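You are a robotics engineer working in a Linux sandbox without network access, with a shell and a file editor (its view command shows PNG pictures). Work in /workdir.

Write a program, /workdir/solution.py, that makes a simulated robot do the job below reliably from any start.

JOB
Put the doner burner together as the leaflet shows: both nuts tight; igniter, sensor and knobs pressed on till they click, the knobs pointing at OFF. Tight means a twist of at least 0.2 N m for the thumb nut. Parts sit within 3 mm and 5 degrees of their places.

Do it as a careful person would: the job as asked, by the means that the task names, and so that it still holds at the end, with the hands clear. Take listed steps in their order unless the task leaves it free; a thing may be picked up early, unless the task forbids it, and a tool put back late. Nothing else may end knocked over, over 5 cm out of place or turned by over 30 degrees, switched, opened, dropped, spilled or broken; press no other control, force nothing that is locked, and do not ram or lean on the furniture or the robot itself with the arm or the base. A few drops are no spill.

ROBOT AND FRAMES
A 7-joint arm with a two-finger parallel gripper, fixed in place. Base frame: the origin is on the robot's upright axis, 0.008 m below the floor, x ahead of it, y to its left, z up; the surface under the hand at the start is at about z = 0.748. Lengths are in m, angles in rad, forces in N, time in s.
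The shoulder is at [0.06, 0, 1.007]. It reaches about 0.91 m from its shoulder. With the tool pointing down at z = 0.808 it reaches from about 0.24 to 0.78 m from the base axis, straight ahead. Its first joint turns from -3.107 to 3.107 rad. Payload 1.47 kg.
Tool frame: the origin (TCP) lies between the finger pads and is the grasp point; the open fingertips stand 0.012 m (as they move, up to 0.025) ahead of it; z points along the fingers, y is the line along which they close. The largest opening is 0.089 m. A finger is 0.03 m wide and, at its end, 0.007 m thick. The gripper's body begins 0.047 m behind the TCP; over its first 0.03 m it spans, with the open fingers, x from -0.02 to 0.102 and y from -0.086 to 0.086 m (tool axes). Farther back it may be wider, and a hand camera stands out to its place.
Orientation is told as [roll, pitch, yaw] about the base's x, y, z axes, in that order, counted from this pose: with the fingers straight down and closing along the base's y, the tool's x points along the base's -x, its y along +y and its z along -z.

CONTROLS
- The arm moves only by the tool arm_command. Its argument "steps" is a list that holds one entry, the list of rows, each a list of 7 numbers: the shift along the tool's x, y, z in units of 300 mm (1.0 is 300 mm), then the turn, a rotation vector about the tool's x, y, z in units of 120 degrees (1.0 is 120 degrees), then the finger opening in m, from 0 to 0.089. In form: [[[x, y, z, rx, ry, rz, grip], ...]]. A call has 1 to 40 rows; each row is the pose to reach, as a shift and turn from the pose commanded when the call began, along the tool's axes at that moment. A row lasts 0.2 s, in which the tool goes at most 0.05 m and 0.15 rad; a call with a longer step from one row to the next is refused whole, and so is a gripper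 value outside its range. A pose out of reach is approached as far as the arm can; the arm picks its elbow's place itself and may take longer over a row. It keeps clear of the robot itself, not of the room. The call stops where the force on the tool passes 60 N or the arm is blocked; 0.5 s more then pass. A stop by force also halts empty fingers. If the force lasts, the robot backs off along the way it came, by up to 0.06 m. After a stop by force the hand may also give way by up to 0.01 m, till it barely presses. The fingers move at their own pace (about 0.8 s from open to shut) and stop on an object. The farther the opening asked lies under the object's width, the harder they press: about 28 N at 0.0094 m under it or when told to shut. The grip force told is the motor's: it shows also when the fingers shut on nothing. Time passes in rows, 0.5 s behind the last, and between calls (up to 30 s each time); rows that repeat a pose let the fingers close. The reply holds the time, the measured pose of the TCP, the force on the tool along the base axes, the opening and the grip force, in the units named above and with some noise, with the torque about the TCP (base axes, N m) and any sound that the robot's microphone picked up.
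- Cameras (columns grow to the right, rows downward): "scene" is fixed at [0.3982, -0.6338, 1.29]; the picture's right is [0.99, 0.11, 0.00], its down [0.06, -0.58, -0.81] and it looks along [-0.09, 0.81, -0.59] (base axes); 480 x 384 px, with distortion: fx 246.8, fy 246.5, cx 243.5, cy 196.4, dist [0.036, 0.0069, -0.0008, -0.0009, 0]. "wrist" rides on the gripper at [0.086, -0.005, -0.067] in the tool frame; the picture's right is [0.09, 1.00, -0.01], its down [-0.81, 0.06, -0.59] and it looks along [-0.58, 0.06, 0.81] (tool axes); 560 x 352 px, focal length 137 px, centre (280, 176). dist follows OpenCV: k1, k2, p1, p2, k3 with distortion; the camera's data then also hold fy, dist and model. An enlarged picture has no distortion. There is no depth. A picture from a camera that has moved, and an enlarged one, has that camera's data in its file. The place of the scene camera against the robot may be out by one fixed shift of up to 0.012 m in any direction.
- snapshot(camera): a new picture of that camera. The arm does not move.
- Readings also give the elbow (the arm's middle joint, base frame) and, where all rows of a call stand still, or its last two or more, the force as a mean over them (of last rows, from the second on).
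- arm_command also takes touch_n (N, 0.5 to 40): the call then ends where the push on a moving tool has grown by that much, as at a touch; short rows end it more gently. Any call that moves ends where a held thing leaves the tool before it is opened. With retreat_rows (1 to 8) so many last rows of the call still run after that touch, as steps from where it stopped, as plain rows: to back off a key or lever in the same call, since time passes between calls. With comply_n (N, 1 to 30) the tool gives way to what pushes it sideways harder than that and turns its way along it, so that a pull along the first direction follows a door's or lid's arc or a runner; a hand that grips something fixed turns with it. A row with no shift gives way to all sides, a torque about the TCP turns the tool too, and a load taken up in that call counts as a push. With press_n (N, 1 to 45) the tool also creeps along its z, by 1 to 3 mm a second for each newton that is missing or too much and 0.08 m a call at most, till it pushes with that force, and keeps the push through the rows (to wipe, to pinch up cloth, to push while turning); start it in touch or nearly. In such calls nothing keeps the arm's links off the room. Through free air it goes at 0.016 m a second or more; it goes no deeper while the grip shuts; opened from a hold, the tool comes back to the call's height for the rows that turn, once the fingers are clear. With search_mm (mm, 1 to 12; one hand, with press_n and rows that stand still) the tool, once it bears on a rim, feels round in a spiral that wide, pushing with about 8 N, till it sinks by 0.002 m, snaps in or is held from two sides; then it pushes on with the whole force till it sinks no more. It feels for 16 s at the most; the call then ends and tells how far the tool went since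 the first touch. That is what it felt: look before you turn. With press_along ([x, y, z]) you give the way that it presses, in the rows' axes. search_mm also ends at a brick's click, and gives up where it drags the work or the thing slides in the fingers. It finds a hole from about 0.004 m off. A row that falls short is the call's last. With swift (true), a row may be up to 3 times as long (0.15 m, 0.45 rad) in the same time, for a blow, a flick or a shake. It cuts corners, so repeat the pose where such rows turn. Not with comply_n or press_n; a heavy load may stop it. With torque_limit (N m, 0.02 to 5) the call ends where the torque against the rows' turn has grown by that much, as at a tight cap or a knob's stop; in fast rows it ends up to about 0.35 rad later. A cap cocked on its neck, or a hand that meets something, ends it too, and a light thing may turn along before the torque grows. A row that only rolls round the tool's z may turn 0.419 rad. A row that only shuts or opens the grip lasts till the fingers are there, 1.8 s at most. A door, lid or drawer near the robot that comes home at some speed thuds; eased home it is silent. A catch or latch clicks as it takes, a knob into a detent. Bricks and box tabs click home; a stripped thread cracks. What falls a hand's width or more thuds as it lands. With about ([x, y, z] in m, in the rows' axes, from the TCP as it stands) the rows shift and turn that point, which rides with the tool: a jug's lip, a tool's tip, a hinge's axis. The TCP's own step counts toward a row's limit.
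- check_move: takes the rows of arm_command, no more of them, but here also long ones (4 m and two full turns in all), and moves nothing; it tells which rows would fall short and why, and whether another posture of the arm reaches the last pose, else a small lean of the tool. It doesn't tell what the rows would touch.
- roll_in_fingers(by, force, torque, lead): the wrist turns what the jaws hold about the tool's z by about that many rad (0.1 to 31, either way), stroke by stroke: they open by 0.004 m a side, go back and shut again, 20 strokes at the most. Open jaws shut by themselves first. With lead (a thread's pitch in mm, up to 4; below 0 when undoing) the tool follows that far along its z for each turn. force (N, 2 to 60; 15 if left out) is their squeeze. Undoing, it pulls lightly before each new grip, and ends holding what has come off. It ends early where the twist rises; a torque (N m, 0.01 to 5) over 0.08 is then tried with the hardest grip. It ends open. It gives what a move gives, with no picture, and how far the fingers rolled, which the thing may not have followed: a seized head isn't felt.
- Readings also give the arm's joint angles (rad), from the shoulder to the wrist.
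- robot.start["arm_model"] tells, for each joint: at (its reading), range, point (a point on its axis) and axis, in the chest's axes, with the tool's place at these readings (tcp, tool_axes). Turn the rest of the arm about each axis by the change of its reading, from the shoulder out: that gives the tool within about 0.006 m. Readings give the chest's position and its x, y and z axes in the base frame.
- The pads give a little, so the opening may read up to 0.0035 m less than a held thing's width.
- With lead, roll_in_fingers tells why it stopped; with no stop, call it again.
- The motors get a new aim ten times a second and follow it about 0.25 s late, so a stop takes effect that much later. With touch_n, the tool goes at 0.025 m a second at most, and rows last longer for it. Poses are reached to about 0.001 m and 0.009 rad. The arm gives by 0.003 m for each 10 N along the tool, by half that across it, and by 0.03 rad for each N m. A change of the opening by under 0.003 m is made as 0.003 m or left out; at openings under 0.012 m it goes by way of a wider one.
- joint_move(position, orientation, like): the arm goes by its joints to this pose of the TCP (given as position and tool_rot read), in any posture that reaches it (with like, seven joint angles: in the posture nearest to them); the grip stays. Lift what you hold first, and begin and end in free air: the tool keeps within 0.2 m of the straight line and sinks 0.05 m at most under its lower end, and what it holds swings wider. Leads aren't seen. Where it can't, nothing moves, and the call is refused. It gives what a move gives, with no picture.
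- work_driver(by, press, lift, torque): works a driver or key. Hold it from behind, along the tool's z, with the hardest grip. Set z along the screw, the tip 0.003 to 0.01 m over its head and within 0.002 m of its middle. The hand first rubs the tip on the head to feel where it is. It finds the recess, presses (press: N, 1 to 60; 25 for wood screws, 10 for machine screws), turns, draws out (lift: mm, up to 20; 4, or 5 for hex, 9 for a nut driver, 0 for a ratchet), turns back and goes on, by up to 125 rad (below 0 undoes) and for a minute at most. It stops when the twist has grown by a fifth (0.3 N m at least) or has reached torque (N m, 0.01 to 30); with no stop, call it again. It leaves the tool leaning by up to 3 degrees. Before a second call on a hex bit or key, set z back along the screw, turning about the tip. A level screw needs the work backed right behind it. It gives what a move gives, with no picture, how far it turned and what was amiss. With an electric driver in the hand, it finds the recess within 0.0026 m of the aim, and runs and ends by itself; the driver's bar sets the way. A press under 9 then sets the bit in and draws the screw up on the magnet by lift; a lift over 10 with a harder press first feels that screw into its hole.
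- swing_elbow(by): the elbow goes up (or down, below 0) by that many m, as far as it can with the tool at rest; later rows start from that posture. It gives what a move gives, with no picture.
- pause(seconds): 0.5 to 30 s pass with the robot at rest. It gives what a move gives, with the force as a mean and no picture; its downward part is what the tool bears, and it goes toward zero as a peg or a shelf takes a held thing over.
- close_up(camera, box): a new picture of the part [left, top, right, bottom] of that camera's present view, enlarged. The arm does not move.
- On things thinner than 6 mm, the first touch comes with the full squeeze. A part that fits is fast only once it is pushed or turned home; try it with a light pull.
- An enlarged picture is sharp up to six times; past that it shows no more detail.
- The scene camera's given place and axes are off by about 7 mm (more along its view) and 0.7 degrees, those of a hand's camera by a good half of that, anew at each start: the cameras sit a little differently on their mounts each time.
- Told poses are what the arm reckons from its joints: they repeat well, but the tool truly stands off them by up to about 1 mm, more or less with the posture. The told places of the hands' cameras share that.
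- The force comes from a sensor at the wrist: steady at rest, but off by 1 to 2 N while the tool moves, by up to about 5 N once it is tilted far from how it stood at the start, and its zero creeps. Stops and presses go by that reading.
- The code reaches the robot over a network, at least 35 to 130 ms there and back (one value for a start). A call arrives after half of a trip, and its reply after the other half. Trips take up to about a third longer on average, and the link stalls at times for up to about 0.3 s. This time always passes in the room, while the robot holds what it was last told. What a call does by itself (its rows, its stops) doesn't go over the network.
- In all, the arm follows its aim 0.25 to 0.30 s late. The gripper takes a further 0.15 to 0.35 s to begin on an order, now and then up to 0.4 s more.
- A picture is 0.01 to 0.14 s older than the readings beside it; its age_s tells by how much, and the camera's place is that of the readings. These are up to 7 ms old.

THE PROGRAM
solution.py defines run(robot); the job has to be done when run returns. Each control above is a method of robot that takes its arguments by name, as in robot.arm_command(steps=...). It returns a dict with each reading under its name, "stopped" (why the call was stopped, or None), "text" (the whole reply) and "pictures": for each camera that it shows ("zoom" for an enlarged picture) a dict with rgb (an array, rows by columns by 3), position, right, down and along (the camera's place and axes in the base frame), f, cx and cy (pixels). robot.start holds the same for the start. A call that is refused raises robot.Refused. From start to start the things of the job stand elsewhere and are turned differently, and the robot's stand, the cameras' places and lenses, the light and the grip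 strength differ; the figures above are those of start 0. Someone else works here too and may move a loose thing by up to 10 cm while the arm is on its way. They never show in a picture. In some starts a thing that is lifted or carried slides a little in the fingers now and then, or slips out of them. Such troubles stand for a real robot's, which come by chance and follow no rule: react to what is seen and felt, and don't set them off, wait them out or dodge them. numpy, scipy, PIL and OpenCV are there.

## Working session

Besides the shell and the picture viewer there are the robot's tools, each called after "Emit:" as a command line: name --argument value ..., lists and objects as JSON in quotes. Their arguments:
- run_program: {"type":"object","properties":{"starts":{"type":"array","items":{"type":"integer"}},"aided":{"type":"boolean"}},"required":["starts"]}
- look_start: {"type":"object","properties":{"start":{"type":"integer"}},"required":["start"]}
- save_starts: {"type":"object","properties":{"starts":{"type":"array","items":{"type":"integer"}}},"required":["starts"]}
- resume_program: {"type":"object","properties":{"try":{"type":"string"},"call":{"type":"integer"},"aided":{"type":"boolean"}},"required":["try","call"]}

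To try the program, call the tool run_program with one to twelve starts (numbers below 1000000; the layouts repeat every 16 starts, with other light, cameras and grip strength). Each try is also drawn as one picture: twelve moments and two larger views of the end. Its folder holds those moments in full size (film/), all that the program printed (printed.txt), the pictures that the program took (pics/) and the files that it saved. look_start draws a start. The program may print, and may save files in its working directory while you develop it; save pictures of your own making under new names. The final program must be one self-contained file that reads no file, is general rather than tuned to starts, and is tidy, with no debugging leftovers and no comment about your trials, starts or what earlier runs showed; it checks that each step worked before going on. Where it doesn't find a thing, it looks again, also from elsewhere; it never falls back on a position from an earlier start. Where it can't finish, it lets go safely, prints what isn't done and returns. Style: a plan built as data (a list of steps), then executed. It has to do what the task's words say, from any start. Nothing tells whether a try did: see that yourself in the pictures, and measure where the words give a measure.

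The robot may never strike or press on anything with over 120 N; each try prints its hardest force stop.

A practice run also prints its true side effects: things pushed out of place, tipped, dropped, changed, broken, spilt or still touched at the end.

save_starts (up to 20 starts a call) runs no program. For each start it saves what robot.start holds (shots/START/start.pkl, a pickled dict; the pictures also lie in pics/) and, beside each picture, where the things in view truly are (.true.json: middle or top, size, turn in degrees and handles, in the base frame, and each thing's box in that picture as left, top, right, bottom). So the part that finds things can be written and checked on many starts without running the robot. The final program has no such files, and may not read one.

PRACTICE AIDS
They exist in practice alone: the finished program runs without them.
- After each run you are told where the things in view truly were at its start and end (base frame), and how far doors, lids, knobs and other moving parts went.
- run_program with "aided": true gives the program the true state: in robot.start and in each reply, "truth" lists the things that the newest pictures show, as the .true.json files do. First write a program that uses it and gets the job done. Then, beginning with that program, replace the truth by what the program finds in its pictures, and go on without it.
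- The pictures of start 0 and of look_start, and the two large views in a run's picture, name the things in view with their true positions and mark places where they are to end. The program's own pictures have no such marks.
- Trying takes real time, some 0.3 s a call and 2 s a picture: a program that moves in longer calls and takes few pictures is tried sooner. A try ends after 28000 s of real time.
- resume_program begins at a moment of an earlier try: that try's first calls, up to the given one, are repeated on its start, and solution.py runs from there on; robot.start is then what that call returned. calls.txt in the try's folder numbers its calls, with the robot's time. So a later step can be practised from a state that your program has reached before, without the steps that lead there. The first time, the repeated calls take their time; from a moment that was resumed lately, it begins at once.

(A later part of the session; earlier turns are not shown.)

View /workdir/tmp/o.png

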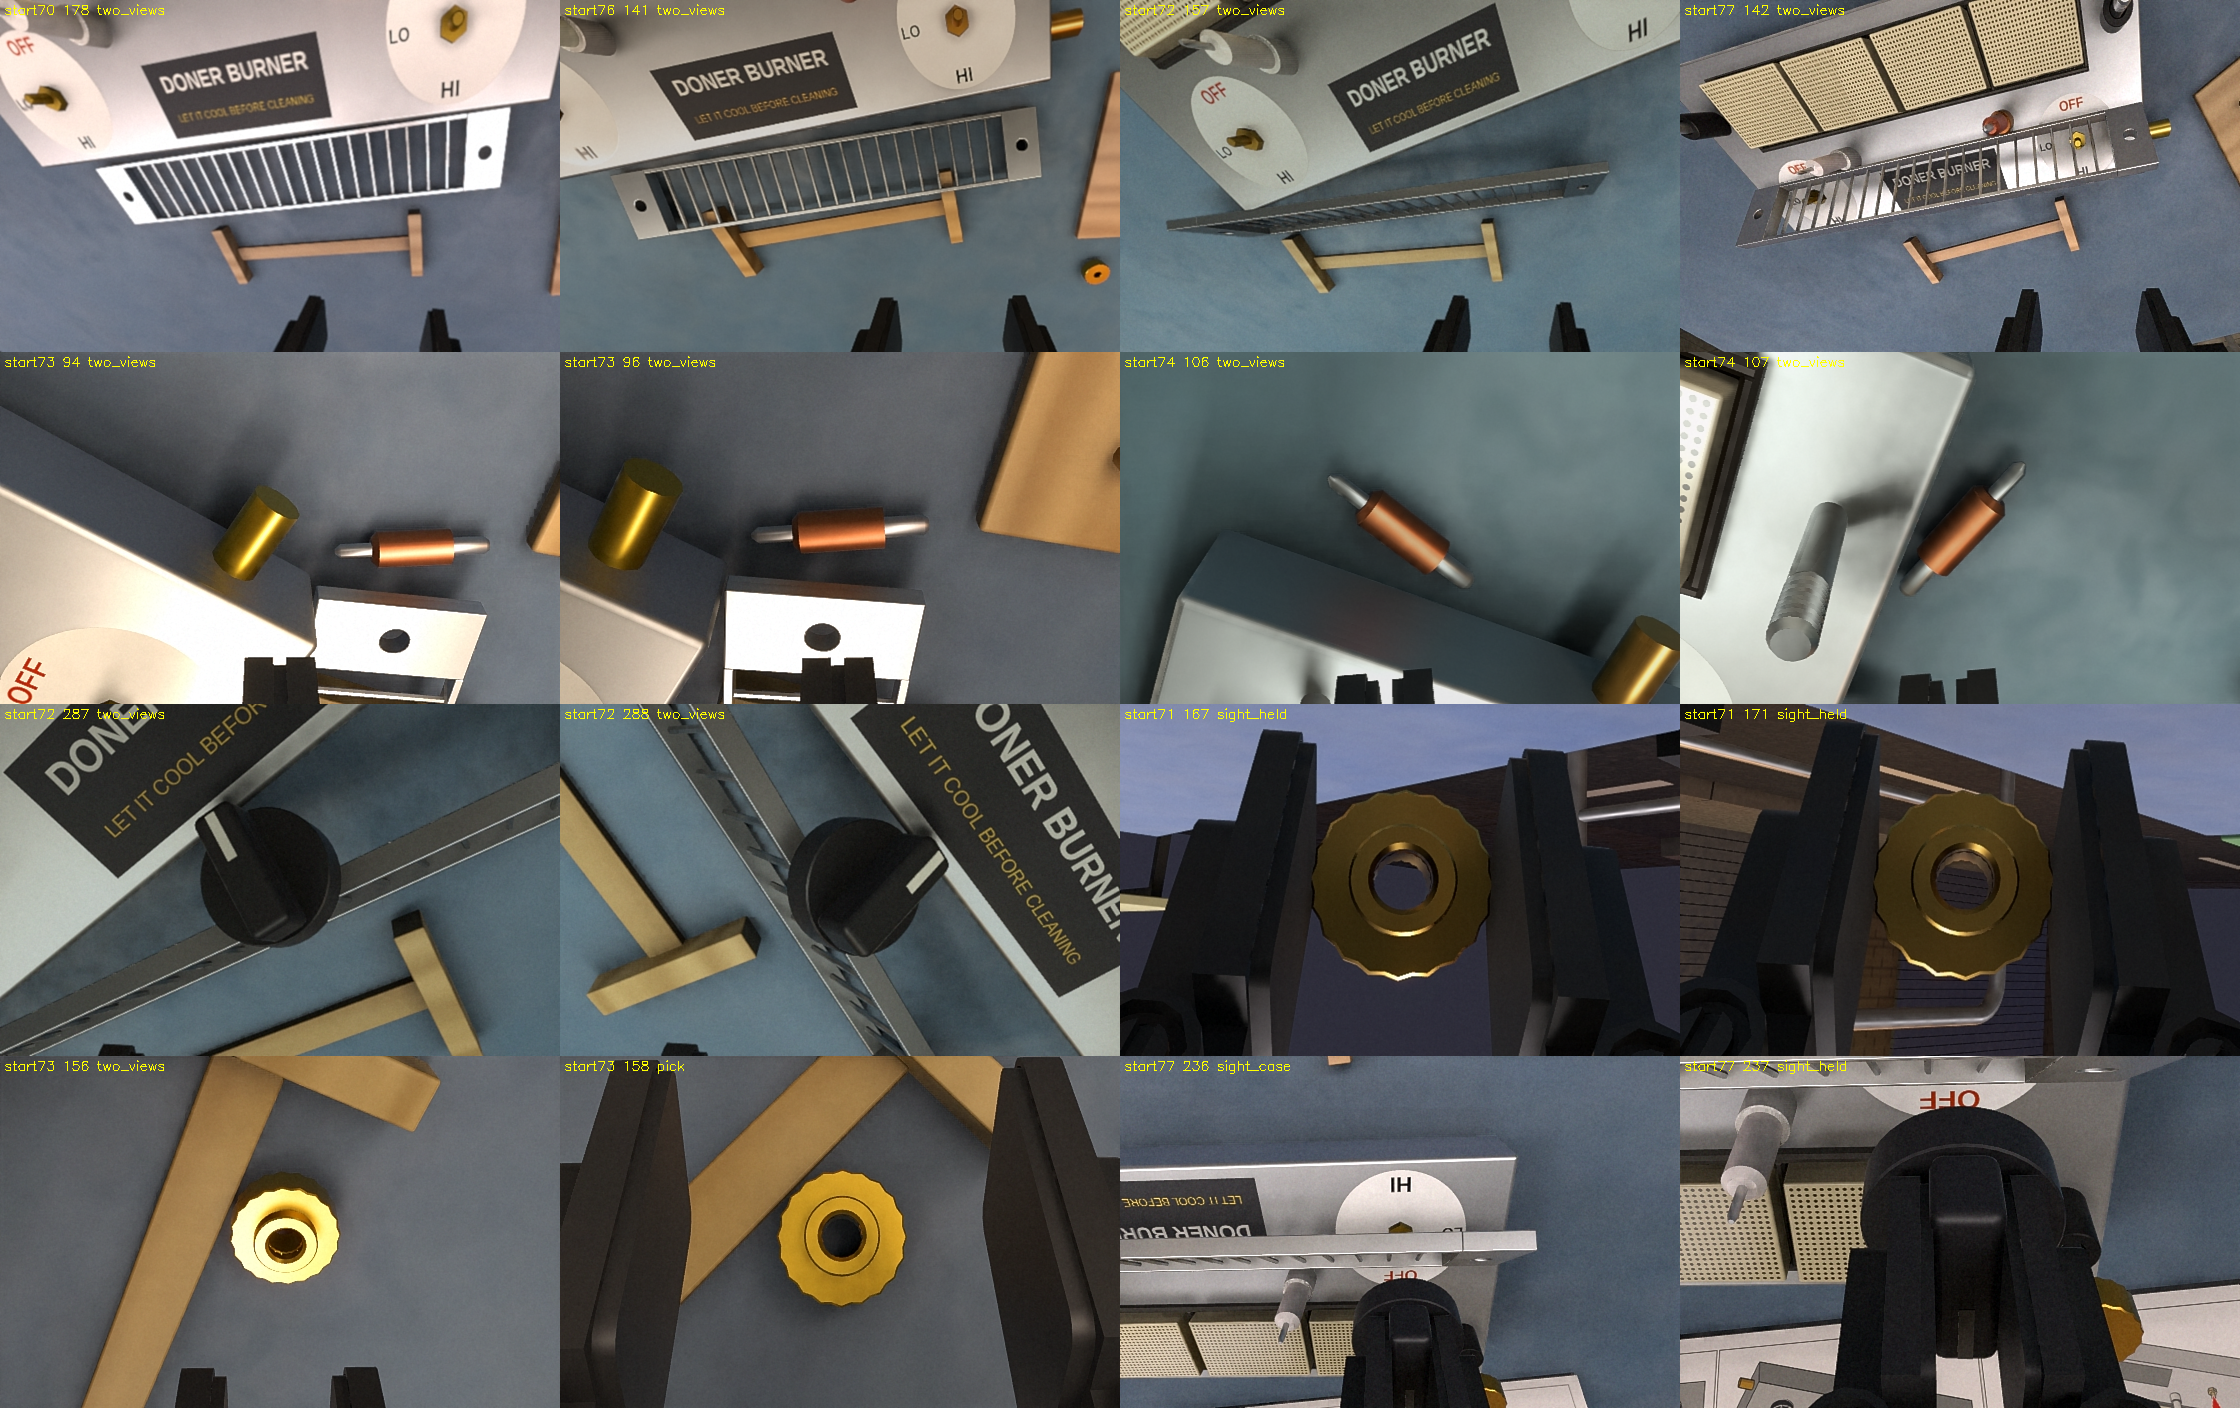

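```bash
cd /workdir && wc -l src/*.py && cat src/a_base.py src/b_solids.py src/c_shapes.py
```

```text
   105 src/a_base.py
   175 src/b_solids.py
   100 src/c_shapes.py
    89 src/collect.py
   176 src/d_vision.py
    73 src/dbg.py
    23 src/drop.py
   186 src/e_arm.py
    86 src/exp1.py
    75 src/exp2.py
    26 src/exp3.py
   201 src/f_search.py
    63 src/g_eye.py
   208 src/h_scene.py
   174 src/i_grasps.py
    27 src/j_plan.py
   200 src/k_looking.py
   302 src/l_fitting.py
    35 src/m_run.py
    25 src/xp.py
  2349 total
"""Puts the doner burner together as its leaflet shows.

The hand camera is calibrated on the burner case, every part is found by fitting its
shape to the edges in close-up pictures, and a list of steps (PLAN) is worked through.
Shapes are given in mm at nominal size; everything else is in m, rad, N and the base frame.
"""
from dataclasses import dataclass, field, replace
from functools import cached_property, lru_cache
from itertools import product, takewhile

import cv2
import numpy as np
from scipy import ndimage
from scipy.spatial import KDTree
from scipy.spatial.transform import Rotation

UP = np.array([0.0, 0.0, 1.0])
MM = 0.001


class Trouble(Exception):
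    """An action did not work out; its step may be tried again."""


class Lost(Exception):
    """The job cannot go on."""


# ---------------------------------------------------------------- geometry

def turn(vector):
    return Rotation.from_rotvec(vector).as_matrix()


def turn_z(angle):
    return turn(UP * angle)


def turn_vector(matrix):
    return Rotation.from_matrix(matrix).as_rotvec()


def norm(v):
    return np.linalg.norm(v, axis=-1)


def unit(v):
    v = np.asarray(v, float)
    return v / (norm(v)[..., None] + 1e-12)


def wrap(angle):
    return (angle + np.pi) % (2 * np.pi) - np.pi


def turns(count, first=0.0):
    return first + np.arange(count) * 2 * np.pi / count


def heading(angle):
    return np.stack([np.cos(angle), np.sin(angle), np.zeros_like(angle)], -1)


def bearing(v):
    return np.arctan2(v[1], v[0])


def angle_between(a, b):
    return np.arctan2(norm(np.cross(a, b)), np.dot(a, b))


def swing(a, b):
    """The shortest turn, as a rotation vector, that takes direction a to b."""
    return unit(np.cross(a, b)) * angle_between(a, b)


@dataclass(frozen=True, eq=False)
class Pose:
    p: np.ndarray = field(default_factory=lambda: np.zeros(3))
    R: np.ndarray = field(default_factory=lambda: np.eye(3))

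    def __mul__(self, other):
        return Pose(self.R @ other.p + self.p, self.R @ other.R)

    def inverse(self):
        return Pose(-self.R.T @ self.p, self.R.T)

    def out(self, points):
        return np.asarray(points) @ self.R.T + self.p

    def into(self, points):
        return (np.asarray(points) - self.p) @ self.R

    def shifted(self, by):
        return Pose(self.p + by, self.R)

    def turned(self, vector, about=None):
        about = self.p if about is None else about
        R = turn(vector)
        return Pose(about + R @ (self.p - about), R @ self.R)


def angle_off(a, b):
    """The angle by which two poses are turned against each other."""
    return norm(turn_vector(a.R @ b.R.T))


# ---------------------------------------------------------------- solids and their edges
# An edge sample is a row: point (3), tangent (3), sign. Seen from outside, sign +1 means
# that the side to the left of the tangent is the brighter one, -1 the darker, 0 either.

def line_samples(a, b, step, sign=0):
    a, b = np.asarray(a, float), np.asarray(b, float)
    n = max(1, int(norm(b - a) / step))
    points = a + np.outer((np.arange(n) + 0.5) / n, b - a)
    return np.column_stack([points, np.tile(unit(b - a), (n, 1)), np.full(n, sign)])


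def ring_samples(x, y, z, r, step, sign=0):
    n = max(12, int(2 * np.pi * r / step))
    out = heading(np.arange(n) * 2 * np.pi / n)
    return np.column_stack([out * r + [x, y, z], np.cross(UP, out), np.full(n, sign)])


def rect_samples(x0, x1, y0, y1, z, step, sign=0):
    corners = [(x0, y0, z), (x1, y0, z), (x1, y1, z), (x0, y1, z)]
    return np.vstack([line_samples(corners[i - 1], corners[i], step, sign) for i in range(4)])


def slab(start, way, low, high):
    way = np.where(np.abs(way) < 1e-9, 1e-9, way)
    a, b = (low - start) / way, (high - start) / way
    return np.minimum(a, b), np.maximum(a, b)


class Box:
    def __init__(self, x0, x1, y0, y1, z0, z1, edges="top bottom sides"):
        self.low, self.high = np.array([x0, y0, z0], float), np.array([x1, y1, z1], float)
        self.edges = edges

    def fixed_edges(self, step):
        (x0, y0, z0), (x1, y1, z1) = self.low, self.high
        found = [rect_samples(x0, x1, y0, y1, z, step)
                 for z, name in ((z1, "top"), (z0, "bottom")) if name in self.edges]
        if "sides" in self.edges:
            found += [line_samples((x, y, z0), (x, y, z1), step) for x in (x0, x1) for y in (y0, y1)]
        return found

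    def contour(self, eye, step):
        return []

    def crossing(self, start, way, margin):
        near, far = slab(start, way, self.low - margin, self.high + margin)
        return near.max(-1), far.min(-1)

    def distance(self, points):
        outside = np.maximum(self.low - points, points - self.high)
        return norm(np.maximum(outside, 0)) + np.minimum(outside.max(-1), 0)

    def surface(self, step):
        axes = [np.linspace(a, b, int((b - a) / step) + 2) for a, b in zip(self.low, self.high)]
        points = np.stack(np.meshgrid(*axes), -1).reshape(-1, 3)
        return points[self.distance(points) > -1e-6]


class Cylinder:
    def __init__(self, r, z0, z1, x=0.0, y=0.0, edges="top bottom sides"):
        self.r, self.z0, self.z1, self.xy, self.edges = r, z0, z1, np.array([x, y], float), edges

    def fixed_edges(self, step):
        return [ring_samples(*self.xy, z, self.r, step)
                for z, name in ((self.z1, "top"), (self.z0, "bottom")) if name in self.edges]

    def contour(self, eye, step):
        to_eye = eye[:2] - self.xy
        if "sides" not in self.edges or norm(to_eye) < 1.5 * self.r:
            return []
        half = np.arccos(self.r / norm(to_eye))
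        feet = [self.xy + self.r * heading(bearing(to_eye) + side * half)[:2] for side in (-1, 1)]
        return [line_samples((*foot, self.z0), (*foot, self.z1), step) for foot in feet]

    def crossing(self, start, way, margin):
        near, far = slab(start[..., 2], way[..., 2], self.z0 - margin, self.z1 + margin)
        offset, flat = start[..., :2] - self.xy, way[..., :2]
        a, b = (flat ** 2).sum(-1) + 1e-12, (offset * flat).sum(-1)
        square = b * b - a * ((offset ** 2).sum(-1) - (self.r + margin) ** 2)
        root = np.sign(square) * np.sqrt(np.abs(square))
        return np.maximum(near, (-b - root) / a), np.minimum(far, (-b + root) / a)

    def distance(self, points):
        outside = np.stack([norm(points[..., :2] - self.xy) - self.r,
                            np.maximum(self.z0 - points[..., 2], points[..., 2] - self.z1)], -1)
        return norm(np.maximum(outside, 0)) + np.minimum(outside.max(-1), 0)

    def surface(self, step):
        levels = np.linspace(self.z0, self.z1, int((self.z1 - self.z0) / step) + 2)
        rings = [(z, self.r) for z in levels] + [(z, self.r / 2) for z in (self.z0, self.z1)]
        return np.vstack([ring_samples(*self.xy, z, r, step)[:, :3] for z, r in rings])


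class Shape:
    """A union of solids with marks (prints, holes) on it. A dark shape shows no creases."""

    def __init__(self, solids, marks=(), step=1.5, grain=4.0, dark=False):
        self.solids, self.step, self.dark = solids, step, dark
        self.fixed = np.vstack([e for solid in solids for e in solid.fixed_edges(step)] + [np.zeros((0, 7))])
        self.marks = np.vstack([*marks, np.zeros((0, 7))])
        self.cloud = np.vstack([solid.surface(grain) for solid in solids])
        self.cloud = self.cloud[self.distance(self.cloud) > -0.1]
        self.middle = (self.cloud.min(0) + self.cloud.max(0)) / 2
        self.radius = norm(self.cloud - self.middle).max()
        self.width = np.ptp(self.cloud[:, 1])

    def hides(self, points, eye, margin):
        hidden = np.zeros(points.shape[:-1], bool)
        for solid in self.solids:
            near, far = solid.crossing(points, eye - points, margin)
            hidden |= (far > near) & (far > 0) & (near < 1)
        return hidden

    def visible_edges(self, eye):
        samples = np.vstack([self.fixed] + [e for s in self.solids for e in s.contour(eye, self.step)])
        if self.dark:
            left = 0.3 * unit(np.cross(eye - samples[:, :3], samples[:, 3:6]))
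            covered = [self.hides(2 * (samples[:, :3] + side * left) - eye, eye, 0) for side in (-1, 1)]
            samples[:, 6] = covered[0].astype(float) - covered[1]
            samples = samples[samples[:, 6] != 0]
        samples = np.vstack([samples, self.marks])
        return samples[~self.hides(samples[:, :3], eye, -0.15)]

    def distance(self, points):
        return np.min([solid.distance(points) for solid in self.solids], 0)


@dataclass(frozen=True, eq=False)
class Body:
    """A shape of a given size at a pose."""
    kind: str
    shape: Shape
    pose: Pose
    scale: float = 1.0

    def out(self, points):
        return self.pose.out(np.asarray(points, float) * (self.scale * MM))

    def into(self, points):
        return self.pose.into(points) / (self.scale * MM)

    def at(self, pose):
        return replace(self, pose=pose)

    def distance(self, points):
        return self.shape.distance(self.into(points)) * self.scale * MM

    def hides(self, points, eye, margin=1.0):
        return self.shape.hides(self.into(points), self.into(eye), margin)

    @property
    def middle(self):
        return self.out(self.shape.middle)

    @property
    def radius(self):
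        return self.shape.radius * self.scale * MM

    @property
    def cloud(self):
        return self.out(self.shape.cloud)

    @property
    def bottom(self):
        return self.cloud[:, 2].min()

    @property
    def top(self):
        return self.cloud[:, 2].max()

    @property
    def axis(self):
        return self.pose.R[:, 2]


# ---------------------------------------------------------------- the things of the job
# The case's frame: origin in the middle of its top, x toward the gas inlet, y toward the tiles.

CASE_HEIGHT, STUD_TOP, SOCKET_TOP, STEM_TOP, RIM_TOP = 44.0, 46.0, 14.0, 16.0, 3.6
POCKETS = [(-105, 35), (-35, 35), (35, 35), (105, 35)]
STUDS = [(-162, 35), (162, 35)]
SOCKETS = [(-70, -10), (70, -10)]
DIALS = [(-125, -36), (125, -36)]
BOARD_TOP, REST_TOP = 8.0, 14.0


def case_shape():
    solids = [Box(-178.1, 178.1, -73.4, 74.6, -CASE_HEIGHT, 0, "top"),
              Box(-141.5, 141.5, 8.4, 61.6, 0, RIM_TOP, ""), Box(178, 204, -44, -28, -30, -14, "")]
    marks = [rect_samples(-54.8, 54.8, -67.7, -28.4, 0, 2, -1)]
    marks += [rect_samples(-141.5, 141.5, 8.4, 61.6, z, 2.5, -1) for z in (0, RIM_TOP)]
    for stud, socket, dial in zip(STUDS, SOCKETS, DIALS):
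        solids += [Cylinder(3.8, 0, STUD_TOP - 0.8, *stud), Cylinder(7.85, 0, SOCKET_TOP, *socket),
                   Cylinder(6.5, 0, 5, *dial, ""), Cylinder(2.8, 5, STEM_TOP - 0.3, *dial, "top sides")]
        marks += [ring_samples(*dial, 0, 33.5, 3), ring_samples(*socket, SOCKET_TOP, 3.3, 1.5, -1)]
    return Shape(solids, marks, step=2.0, grain=6.0)


def guard_shape():
    frame = [(147.6, 176, -28, 28), (-176, -147.6, -28, 28), (-149, 149, 25, 28), (-149, 149, -28, -25)]
    marks = [line_samples((x + side, -23, 5.6), (x + side, 23, 5.6), 11)
             for x in 14.95 * np.arange(-9, 10) for side in (-1.15, 1.15)]
    marks += [line_samples((x, -25, 7.8), (x, 25, 7.8), 0.8) for x in (-176, -147.6, 147.6, 176)]
    marks += [ring_samples(x, 0, 7.8, 4.6, 0.5) for x, _ in STUDS]
    solids = [Box(*extent, 0.5, 7.8, "top bottom") for extent in frame] + [Box(-149, 149, -26, 26, 3, 5.6, "")]
    return Shape(solids, marks, step=6.0)


def probe_shape(tip_radius, tip_top):
    return Shape([Cylinder(3, 0, 13, edges="bottom sides"), Cylinder(6, 11.8, 36),
                  Cylinder(3.5, 36, 38.5, edges=""), Cylinder(tip_radius, 38.5, tip_top, edges="top sides")],
                 step=1.0, grain=3.0)


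def board_shape():
    posts = [Cylinder(3.2, BOARD_TOP, 16, x, 42, "") for x in (-86, -30)]
    posts += [Cylinder(7, BOARD_TOP, 22, x, 42, "top") for x in (28, 85)]
    return Shape([Box(-114.5, 114.5, -74.5, 74.5, 0, BOARD_TOP - 0.4, "top")] + posts,
                 [ring_samples(x, 42, 22, 3.6, 1.0, -1) for x in (28, 85)], step=4.0, grain=5.0)


SHAPES = {
    "case": case_shape(),
    "board": board_shape(),
    "rest": Shape([Box(99, 111, -36, 36, 0, REST_TOP, "top"), Box(-111, -99, -36, 36, 0, REST_TOP, "top"),
                   Box(-100, 100, -7, 7, 0, 4, "top")], step=3.0),
    "guard": guard_shape(),
    "tile": Shape([Box(-32.4, 32.4, -22.4, 22.4, 0.4, 12.5)], step=2.0),
    "igniter": probe_shape(1.33, 49.5),
    "sensor": probe_shape(2.3, 48.5),
    "spacer": Shape([Cylinder(8.9, 0.2, 21.8)], [ring_samples(0, 0, 21.8, 5.3, 1.5, -1),
                                                 ring_samples(0, 0, 0.2, 5.3, 1.5, 1)], 1.2, 3.0, dark=True),
    "nut": Shape([Cylinder(13.45, 4, 14), Cylinder(8, 0, 4, edges="bottom sides")],
                 [ring_samples(0, 0, 14, 4.4, 0.8, -1), ring_samples(0, 0, 0, 5.3, 0.8, 1)], 1.3, 3.0),
    "knob": Shape([Cylinder(19, 0, 11.4), Box(-5.4, 5.4, -17.4, 17.4, 10.4, 26.8)],
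                  [rect_samples(-1.42, 1.42, 2.9, 16.2, 28, 0.6, 1)], dark=True),
}


# ---------------------------------------------------------------- the hand

def tip_depth(opening):
    """How far the fingertips stand ahead of the TCP; they swing on links."""
    return np.sqrt(0.055 ** 2 - (opening / 2 - 0.0092) ** 2) - 0.0304


def mirrored(x0, x1, y0, y1, z0, z1):
    return [Box(x0, x1, y0, y1, z0, z1), Box(x0, x1, -y1, -y0, z0, z1)]


def finger_outline(opening):
    """The ends of the fingers as the hand camera sees them."""
    y, z = opening / MM / 2, tip_depth(opening) / MM - 1.8
    shape = Shape(mirrored(-14.3, 13.5, y, y + 1.1, z - 34, z + 1) + mirrored(-16.8, 16.1, y + 1, y + 6.9, z - 34, z),
                  step=0.7, grain=20, dark=True)
    shape.fixed = shape.fixed[shape.fixed[:, 2] > z - 14]
    return shape


@lru_cache(maxsize=256)
def hand_shape(opening_mm, whole):
    """The room that the fingers and the gripper take; whole: with the camera and the wrist."""
    y, z = opening_mm / 2, tip_depth(opening_mm * MM) / MM
    solids = (mirrored(-16, 16, y, y + 7, z - 18, z) + mirrored(-16.5, 16.5, y, y + 12, z - 36, z - 18)
              + mirrored(-19, 19, y, y + 24, z - 52, z - 36) + mirrored(-19, 19, min(y, 12), y + 42, -47, z - 52)
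              + [Box(-30, 30, -86, 86, -77, -47)])
    if whole:
        solids += [Box(30, 104, -32, 32, -115, -47), Box(-45, 60, -62, 62, -300, -77)]
    return Shape(solids, grain=300)


def hand(tool, opening, whole=True):
    return Body("hand", hand_shape(round(opening / MM), whole), tool)
```

```bash
cd /workdir && cat src/e_arm.py src/h_scene.py
```

```text
# ---------------------------------------------------------------- the arm

FINGERS_DOWN = np.diag([-1.0, 1.0, -1.0])
SHOULDER = np.array([0.06, 0.0, 1.007])
WIDE_OPEN = 0.089
ROW_SHIFT, ROW_TURN, MOST_ROWS = 0.045, 0.14, 40
MOST_STRETCH, MOST_ROLL = 0.642, 2.65
HARDEST_PUSH = 50.0


def attitude(yaw, lean=(0.0, 0.0, 0.0)):
    """Tool axes: fingers down, turned by yaw, then leaned by a level rotation vector."""
    return turn(lean) @ turn_z(yaw) @ FINGERS_DOWN


def yaw_and_lean(R):
    lean = swing(-UP, R[:, 2])
    return bearing(-(turn(-lean) @ R)[:, 0]), lean


def wrist_offset(pose):
    return pose.p - 0.247 * pose.R[:, 2] - SHOULDER


def stretch(pose):
    """The distance from the shoulder to the wrist's joint that the pose takes."""
    offset = wrist_offset(pose)
    along = offset @ pose.R[:, 2]
    return np.hypot(along, np.sqrt(max(offset @ offset - along ** 2, 0)) - 0.076)


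def roll(pose):
    """Roughly the angle of the last joint; zero where the hand camera points away from the robot."""
    return wrap(bearing(wrist_offset(pose)) - np.pi - yaw_and_lean(pose.R)[0])


def reachable(pose):
    return stretch(pose) < MOST_STRETCH and abs(roll(pose)) < MOST_ROLL and norm(wrist_offset(pose)[:2]) > 0.19


def outward(point, angle):
    """The rotation vector that leans the fingers away from the robot."""
    return np.cross(heading(bearing(point - SHOULDER)), UP) * angle


def leaned(pose, about=None, most_stretch=MOST_STRETCH):
    """The pose leaned outward about a point just as far as the arm needs to reach it."""
    step = outward(pose.p, 0.01)
    for _ in range(100):
        if stretch(pose) < most_stretch:
            break
        pose = pose.turned(step, about)
    return pose


def poses_between(a, b, pace=ROW_SHIFT):
    """Poses on the straight way from a to b, turning the way that the last joint allows."""
    (yaw, lean), (last_yaw, last_lean) = yaw_and_lean(a.R), yaw_and_lean(b.R)
    allowed = wrap(bearing(wrist_offset(b)) - bearing(wrist_offset(a))) - roll(b) + roll(a)
    change = allowed + wrap(last_yaw - yaw - allowed)
    n = int(max(norm(b.p - a.p) / pace, (abs(change) + norm(last_lean - lean)) / ROW_TURN)) + 1
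    poses = [Pose(a.p + t * (b.p - a.p), attitude(yaw + t * change, lean + t * (last_lean - lean)))
             for t in np.arange(1, n + 1) / n]
    return [leaned(pose, most_stretch=MOST_STRETCH + 0.003) for pose in poses]


class Arm:
    """Moves the tool to poses in the base frame and keeps the last readings."""

    def __init__(self, robot):
        self.robot = robot
        self.opening = WIDE_OPEN
        self.heard = ""
        self.read(robot.start)
        self.aim = self.pose

    def read(self, reply):
        self.reply = reply
        self.pose = Pose(np.array(reply["position"], float),
                         Rotation.from_euler("xyz", reply["tool_rot"]).as_matrix() @ FINGERS_DOWN)
        self.force = np.array(reply.get("mean force", reply["ft_force"]), float)
        self.torque = np.array(reply["ft_torque"], float)
        self.width = reply["grip_width"]
        self.heard += "".join(line for line in reply["text"].splitlines() if line.startswith("heard"))
        return reply

    def follow(self, poses, **options):
        """Runs through the poses, a row each. Tells whether the call was stopped on its way."""
        for first in range(0, len(poses), MOST_ROWS):
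            part = poses[first:first + MOST_ROWS]
            steps = [self.aim.inverse() * pose for pose in part]
            rows = [[*(s.p / 0.3), *(turn_vector(s.R) / np.radians(120)), self.opening] for s in steps]
            reply = self.read(self.robot.arm_command(steps=[np.round(rows, 8).tolist()], **options))
            self.aim = part[-1]
            if reply["stopped"] or "out of reach" in reply["text"]:
                self.aim = self.pose
                return True
        return False

    def move(self, pose, pace=ROW_SHIFT, **options):
        return self.follow(poses_between(self.aim, pose, pace), **options)

    def grip(self, opening):
        self.opening = float(np.clip(opening, 0, WIDE_OPEN))
        self.follow([self.aim] * 2)
        return self.width

    def go(self, pose, pace=ROW_SHIFT):
        if self.move(pose, pace) and self.reply["stopped"]:
            raise Trouble(f"the arm was stopped ({self.reply['stopped']})")

    def settle(self, pose):
        """Goes to a pose in free air and takes out what is left of the error."""
        self.go(pose, 0.02)
        for _ in range(2):
            shift, twist = self.pose.p - pose.p, turn_vector(self.pose.R @ pose.R.T)
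            if norm(shift) < 0.7 * MM and norm(twist) < 0.008:
                break
            self.aim = pose.shifted(0.8 * shift).turned(0.8 * twist)
            self.go(pose)

    def lower(self, pose, pace=0.003):
        """Goes slowly to the pose or till something bears the tool. Gives the height that is left."""
        for _ in range(5):
            height = self.pose.p[2]
            if not self.move(pose, pace, touch_n=3.5) or height - self.pose.p[2] < MM:
                break
        return self.pose.p[2] - pose.p[2]

    def insert(self, pose, near_enough, searches):
        """Lowers the tool to the pose, feeling for the way where it sticks. Tells whether it came near enough."""
        left = self.lower(pose)
        for _ in range(searches):
            if left > near_enough:
                self.follow([self.aim] * 5, press_n=6, press_along=(-UP @ self.aim.R).tolist(), search_mm=3.5)
                self.aim = self.pose
                left = self.lower(self.aim.shifted(UP * (pose.p - self.aim.p)))
        return left <= near_enough

    def push_till_snap(self):
        """Pushes down harder and harder, steering against the arm's bending, and eases off the same way."""
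        start, free = self.pose, self.force
        aims, bends, pushes = [self.aim], [], []
        drift = np.zeros(3)
        while "snap" not in self.heard and norm(self.aim.p - self.pose.p) < 0.032 and start.p[2] - self.pose.p[2] < 0.01:
            astray = (self.pose.p - start.p - 0.3 * MM * (self.force - free)) * [1, 1, 0]
            drift += 0.3 * astray
            askew = turn_vector(self.pose.R @ start.R.T)
            aims.append(self.aim.shifted(-0.0018 * UP - 0.7 * astray - drift).turned(-0.7 * askew))
            if self.follow(aims[-1:]):
                break
            bends.append([*(self.aim.p - self.pose.p), *turn_vector(self.aim.R @ self.pose.R.T)])
            pushes.append(self.force[2] - free[2])
            if max(pushes) < 2.5:
                del aims[:-1]
        way = aims[::-1]
        if "snap" not in self.heard and pushes and 15 < pushes[-1] < HARDEST_PUSH:
            give = np.polyfit(pushes, bends, 1)[0]
            further = [way[0].shifted(more * give[:3]).turned(more * give[3:])
                       for more in np.linspace(0, HARDEST_PUSH - pushes[-1], 9)]
            way = further + further[-1:] * 3 + further[::-2] + way
        self.follow(way)

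    def swing_to(self, pose):
        """Goes by the joints to a pose high in free air, ending with the elbow up."""
        like = [bearing(wrist_offset(pose)), 0.1, 0, 1.9, 0, 1.2, roll(pose)]
        orientation = Rotation.from_matrix(pose.R @ FINGERS_DOWN).as_euler("xyz")
        try:
            self.read(self.robot.joint_move(position=pose.p.tolist(), orientation=orientation.tolist(),
                                            like=np.array(like).tolist()))
            self.aim = self.pose
        except self.robot.Refused:
            self.go(pose)

    def unfold(self):
        """Takes up an easy posture from which all of the table is in reach."""
        angle = np.clip(bearing(self.pose.p - SHOULDER), -1, 1)
        self.swing_to(Pose(SHOULDER + 0.45 * heading(angle) + 0.1 * UP, attitude(angle - np.pi)))

    def keep_elbow_up(self):
        """Raises the elbow if it has swung aside. Tells whether the posture is a good one."""
        if abs(self.reply["joint angles"][2]) > 0.6:
            self.read(self.robot.swing_elbow(by=0.2))
        return abs(self.reply["joint angles"][2]) < 1.0


# ---------------------------------------------------------------- what is known of the table

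LAID_OUT, FALLEN, ASKEW = 1, 2, 3   # the scope of a search: so many groups of TILTS are tried
TILTS = {
    "tile": [[0], [50], [17, 33, 70, 90]],
    "igniter": [[0], [90], [20, 40, 55, 72, 108, 125, 150]],
    "sensor": [[0], [90], [20, 40, 55, 72, 108, 125, 150]],
    "spacer": [[0], [90], [22, 45, 68]],
    "nut": [[0], [90, 180], [22, 45, 68, 112, 135, 158]],
    "knob": [[0], [130, 180], [22, 45, 70, 95, 155]],
}
TOPS = {"board": BOARD_TOP, "case": 0, "tile": 13, "guard": 7}
NUDGES = 0.0035 * np.array([(0, 0, 0), (1, 0, 0), (-1, 0, 0), (0, 1, 0), (0, -1, 0), (0, 0, 1)])
GUARD_LIES = [Pose(np.array([along, 0, rise]) * MM, turn([bank, slope, 0]))
              for along, rise in ((0, 0), (-14, 0), (14, 0), (0, -13), (0, 13), (0, 25))
              for bank, slope in ((0, 0), (0.1, 0), (-0.1, 0), (0, 0.075), (0, -0.075))]
WAISTS = {"igniter": 24, "sensor": 24, "nut": 9}    # turned over about this height they look much the same
FULL_EVIDENCE = {"tile": 0.85, "igniter": 0.72, "sensor": 0.8, "spacer": 0.88, "guard": 0.67, "nut": 0.86, "knob": 0.82}
PLAIN, SURE, LIKELY, FAIR = 0.88, 0.76, 0.6, 0.5    # grades, as shares of the full evidence


def stances(kind, scope):
    spins = turns(8)[:4] if LOOKS[kind].period else [0]
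    return [turn([np.radians(tilt), 0, 0]) @ turn_z(spin)
            for tilt in np.concatenate(TILTS[kind][:scope]) for spin in (spins if tilt % 180 else [0])]


def covers(body, points, margin=0.0):
    """Whether the body, grown by margin (mm), lies over or under the points."""
    return body.hides(points * [1, 1, 0], 1000 * UP, margin)


@dataclass
class Obstacles:
    points: np.ndarray
    table_z: float

    def room(self, body, most=0.02, below=0.0005):
        """The body's distance from whatever stands higher than so far below its lowest point."""
        lowest = body.bottom
        if lowest < self.table_z - 0.001:
            return -1.0
        points = self.points[self.points[:, 2] > lowest - below]
        local, margin = body.into(points), most / MM
        near = ((local > body.shape.cloud.min(0) - margin) & (local < body.shape.cloud.max(0) + margin)).all(1)
        return body.distance(points[near]).min(initial=most)


class Scene:
    def __init__(self, views, table_tone, case):
        self.table_tone, self.case, self.scale = table_tone, case, case.scale
        self.table_z = case.out([0, 0, -CASE_HEIGHT])[2]
        self.sheet = Sheet(views, self.table_z, 0.004)
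        self.inland = self.table_map()
        self.leaflet = find_leaflet(self.sheet, table_tone, case)
        self.board = self.rest = None
        self.board = self.large("board", views, 0, [self.scale])
        self.rest = self.large("rest", views, 0, [0.94, 0.98, 1.02, 1.06])
        self.loose = []
        self.fitted = {}    # by step: the part's pose in the case's frame

    def table_map(self):
        """How far each cell of the sheet lies inside the table's edge."""
        plain = (norm((self.sheet.tones - self.table_tone)[..., 1:]) < 0.07) & self.sheet.seen
        table = largest_patch(ndimage.binary_opening(plain, iterations=2)).astype(np.uint8)
        cv2.fillConvexPoly(table, cv2.convexHull(cv2.findNonZero(table)), 1)
        return ndimage.distance_transform_edt(table) * self.sheet.cell

    def on_table(self, points, margin=0.005):
        cells = (points - self.sheet.points[0, 0])[..., 1::-1] / self.sheet.cell
        inside = sample(self.inland, cells) > margin
        return inside & ~covers(self.leaflet, points) if self.leaflet else inside

    def part(self, kind, pose):
        return Body(kind, SHAPES[kind], pose, self.scale)

    def fitted_part(self, step):
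        return self.part(step.kind, self.case.pose * self.fitted[step])

    def assembly(self, without=None):
        return [self.fitted_part(step) for step in self.fitted if step is not without]

    def things(self, without=None):
        everything = [self.case, self.leaflet, self.board, self.rest, *self.loose, *self.assembly(without)]
        return [body for body in everything if body is not None and body is not without]

    def all_of(self, kind):
        return [body for body in self.things() if body.kind == kind]

    def obstacles(self, without=None):
        points = np.vstack([body.cloud for body in self.things(without)])
        return Obstacles(points[points[:, 2] > self.table_z + 0.002], self.table_z)

    def way_out(self, part):
        """The shortest level shift after which no other loose part hangs over this one."""
        points = np.vstack([np.zeros((0, 3))] + [body.cloud for body in self.loose])
        roof = points[points[:, 2] > part.top - 0.002]
        shifts = (distance * heading(angle) for distance in np.arange(0, 0.04, 0.004) for angle in turns(16))
        return next((shift for shift in shifts if not covers(part, roof - shift, 4).any()), np.zeros(3))

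    def free_spot(self, part):
        """The nearest spot in easy reach with room for the part and for a leaning hand."""
        spots = self.sheet.points[::5, ::5].reshape(-1, 3)
        spots = spots[(np.abs(norm((spots - SHOULDER)[:, :2]) - 0.47) < 0.09) & self.on_table(spots, 0.08)]
        points = self.obstacles(part).points
        gaps = [KDTree(points[points[:, 2] > self.table_z + height, :2]).query(spots[:, :2])[0] - wanted
                for height, wanted in ((0, part.radius + 0.035), (0.025, 0.12))]
        return spots[(norm(spots - part.middle) - [30, 10] @ np.minimum(gaps, 0)).argmin()]

    def levels(self, point, within, scope=FALLEN):
        """The heights of the flat tops within that distance of the point on which a part may lie."""
        round_it = point + within * heading(turns(8))
        bearers = [body for body in self.things() if body.kind in TOPS and (scope > LAID_OUT or body is self.board)]
        heights = [body.out([0, 0, TOPS[body.kind]])[2] for body in bearers if covers(body, round_it).any()]
        if not any(covers(body, round_it).all() for body in (self.board, self.case) if body):
            heights.append(self.table_z)
        return set(np.round(heights, 4))

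    def large(self, kind, views, height, scales):
        def allowed(points):
            taken = [body.distance(points) < 0.02 for body in (self.case, self.board) if body]
            return self.on_table(points, 0.02) & ~np.any(taken, 0)

        score, body = find_large(kind, views, self.table_z + height, self.table_tone, scales, allowed)
        return level_fit(views, body, size=0.03 * (kind != "guard")) if score > 0.15 else None

    def guesses(self, view, kind, scope, near=None, within=np.inf):
        """Likely places of a kind of part in one picture, with their scores, the best first."""
        looks, eye = LOOKS[kind], view.pose.p
        sheet = Sheet([view], self.table_z + 0.012 if near is None else near[2], looks.cell)
        likeness = sheet.likeness(looks, self.table_tone)
        spots = np.flatnonzero(ndimage.uniform_filter(likeness, int(0.7 * SHAPES[kind].width * MM / looks.cell)) > 0.55)
        points = sheet.points.reshape(-1, 3)
        spots = spots[self.on_table(points[spots])]
        if near is not None:
            spots = spots[norm(points[spots] - near) < within]
        for twin in self.all_of(kind):
            spots = spots[norm(points[spots] - sheet.shadow(twin.middle, eye)) > 0.008]
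        groups = np.floor(points[spots, :2] / (30 * looks.cell)) @ [1, 1000]
        found = []
        for group in np.unique(groups):
            some = spots[groups == group]
            foot = points[some].mean(0)
            for level, R in product(self.levels(foot, 0.03, scope), stances(kind, scope)):
                body = resting(kind, self.scale, R, view.onto_level(view.project(foot), level))
                score, body = sheet.best_turn(body, eye, some, likeness)
                if score > 0.25 and level in self.levels(body.middle, 0.012, scope):
                    found.append((score, body))
        return best_first(found)

    def leads(self, kind, views, scope):
        """Roughly fitted parts that the views may show, with their merits, the likeliest first."""
        if kind == "guard":
            found = [(1.0, self.large(kind, views, height * MM, [self.scale]), views)
                     for height in (REST_TOP, CASE_HEIGHT + STEM_TOP)[:scope]]
        else:
            found = [(*guess, [view]) for view in views for guess in self.guesses(view, kind, scope)]
        others = [self.case, *self.all_of(kind)]
        fits = [(score, level_fit(shown_in, guess, others), shown_in)
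                for score, guess, shown_in in best_first(found)[:25 * scope] if guess]
        return best_first((score * match(shown_in, part, others), part) for score, part, shown_in in fits)

    def credible(self, views, part):
        """Whether a part has the colour of its kind and does not stick in something else."""
        looks = LOOKS[part.kind]
        swatches = part.out(looks.swatches)
        tone = [np.median(sample(tones(view, 1), view.project(swatches)), 0) for view in views]
        buried = np.any([body.distance(swatches) < 0 for body in self.things()], 0)
        gap = min([part.bottom - self.table_z] + [twin.distance(part.cloud).min() for twin in self.all_of(part.kind)])
        return looks.likeness(tone - self.table_tone).max() > 0.1 and buried.mean() < 0.4 and gap > -0.0035

    def recognise(self, views, guess):
        """The likeliest part that close views show about where it is guessed to be, with its grade."""
        kind, others = guess.kind, [body for body in self.things() if body is not self.board]
        freedom = [0.01, 0.01, 0.01, 0.3, 0.3, 0.2 * (LOOKS[kind].period > 0), 0]

        def tipped(body, windows=(5, 4, 3, 3, 2, 2, 1.5, 1, 1)):
            return fit(views, body, freedom, windows, others, body.pose.R)

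        def ranked(bodies):
            if kind == "knob":
                bodies = [level_fit(views, pointed(views, b), others) if b.axis[2] > 0.6 else b for b in bodies]
            return best_first((evidence(views, body, others) / FULL_EVIDENCE[kind], body) for body in bodies)

        def best(scored):
            return next((pair for pair in best_first(scored)[:20] if self.credible(views, pair[1])), (0.0, guess))

        starts = [guess.at(guess.pose.shifted(shift)) for shift in NUDGES]
        if kind == "guard":
            starts += [guess.at(guess.pose * lie) for lie in GUARD_LIES]
        else:
            starts += [body for _, body in self.guesses(views[-1], kind, LAID_OUT, guess.middle, 0.03)[:2]]
        flat = ranked([level_fit(views, body, others) for body in starts])
        found = ranked([fitted for _, body in flat[:4] for fitted in (tipped(body), tipped(body, (2, 1.5, 1, 1)))])
        found += [(score + 0.05 * (kind != "guard" and body.axis[2] > 0.9999), body) for score, body in flat]
        for scope, count in (FALLEN, 4), (ASKEW, 8):
            if kind != "guard" and best(found)[0] < PLAIN:
                found += ranked([tipped(body.at(body.pose.shifted(nearer * unit(view.pose.p - body.middle))))
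                                 for view in views
                                 for _, body in self.guesses(view, kind, scope, guess.middle, 0.04 + guess.radius)[:count]
                                 for nearer in (-0.005, 0.003, 0.011)])
        _, part = best(found)
        if kind == "nut" or kind in WAISTS and part.axis[2] < 0.9:
            ways = [part.pose.turned(angle * part.pose.R[:, 0], part.out([0, 0, WAISTS[kind]])) for angle in turns(2)]
            found += ranked([tipped(part.at(pose), (2, 1.5, 1, 0.7)) for pose in ways])
        return best(found)
```

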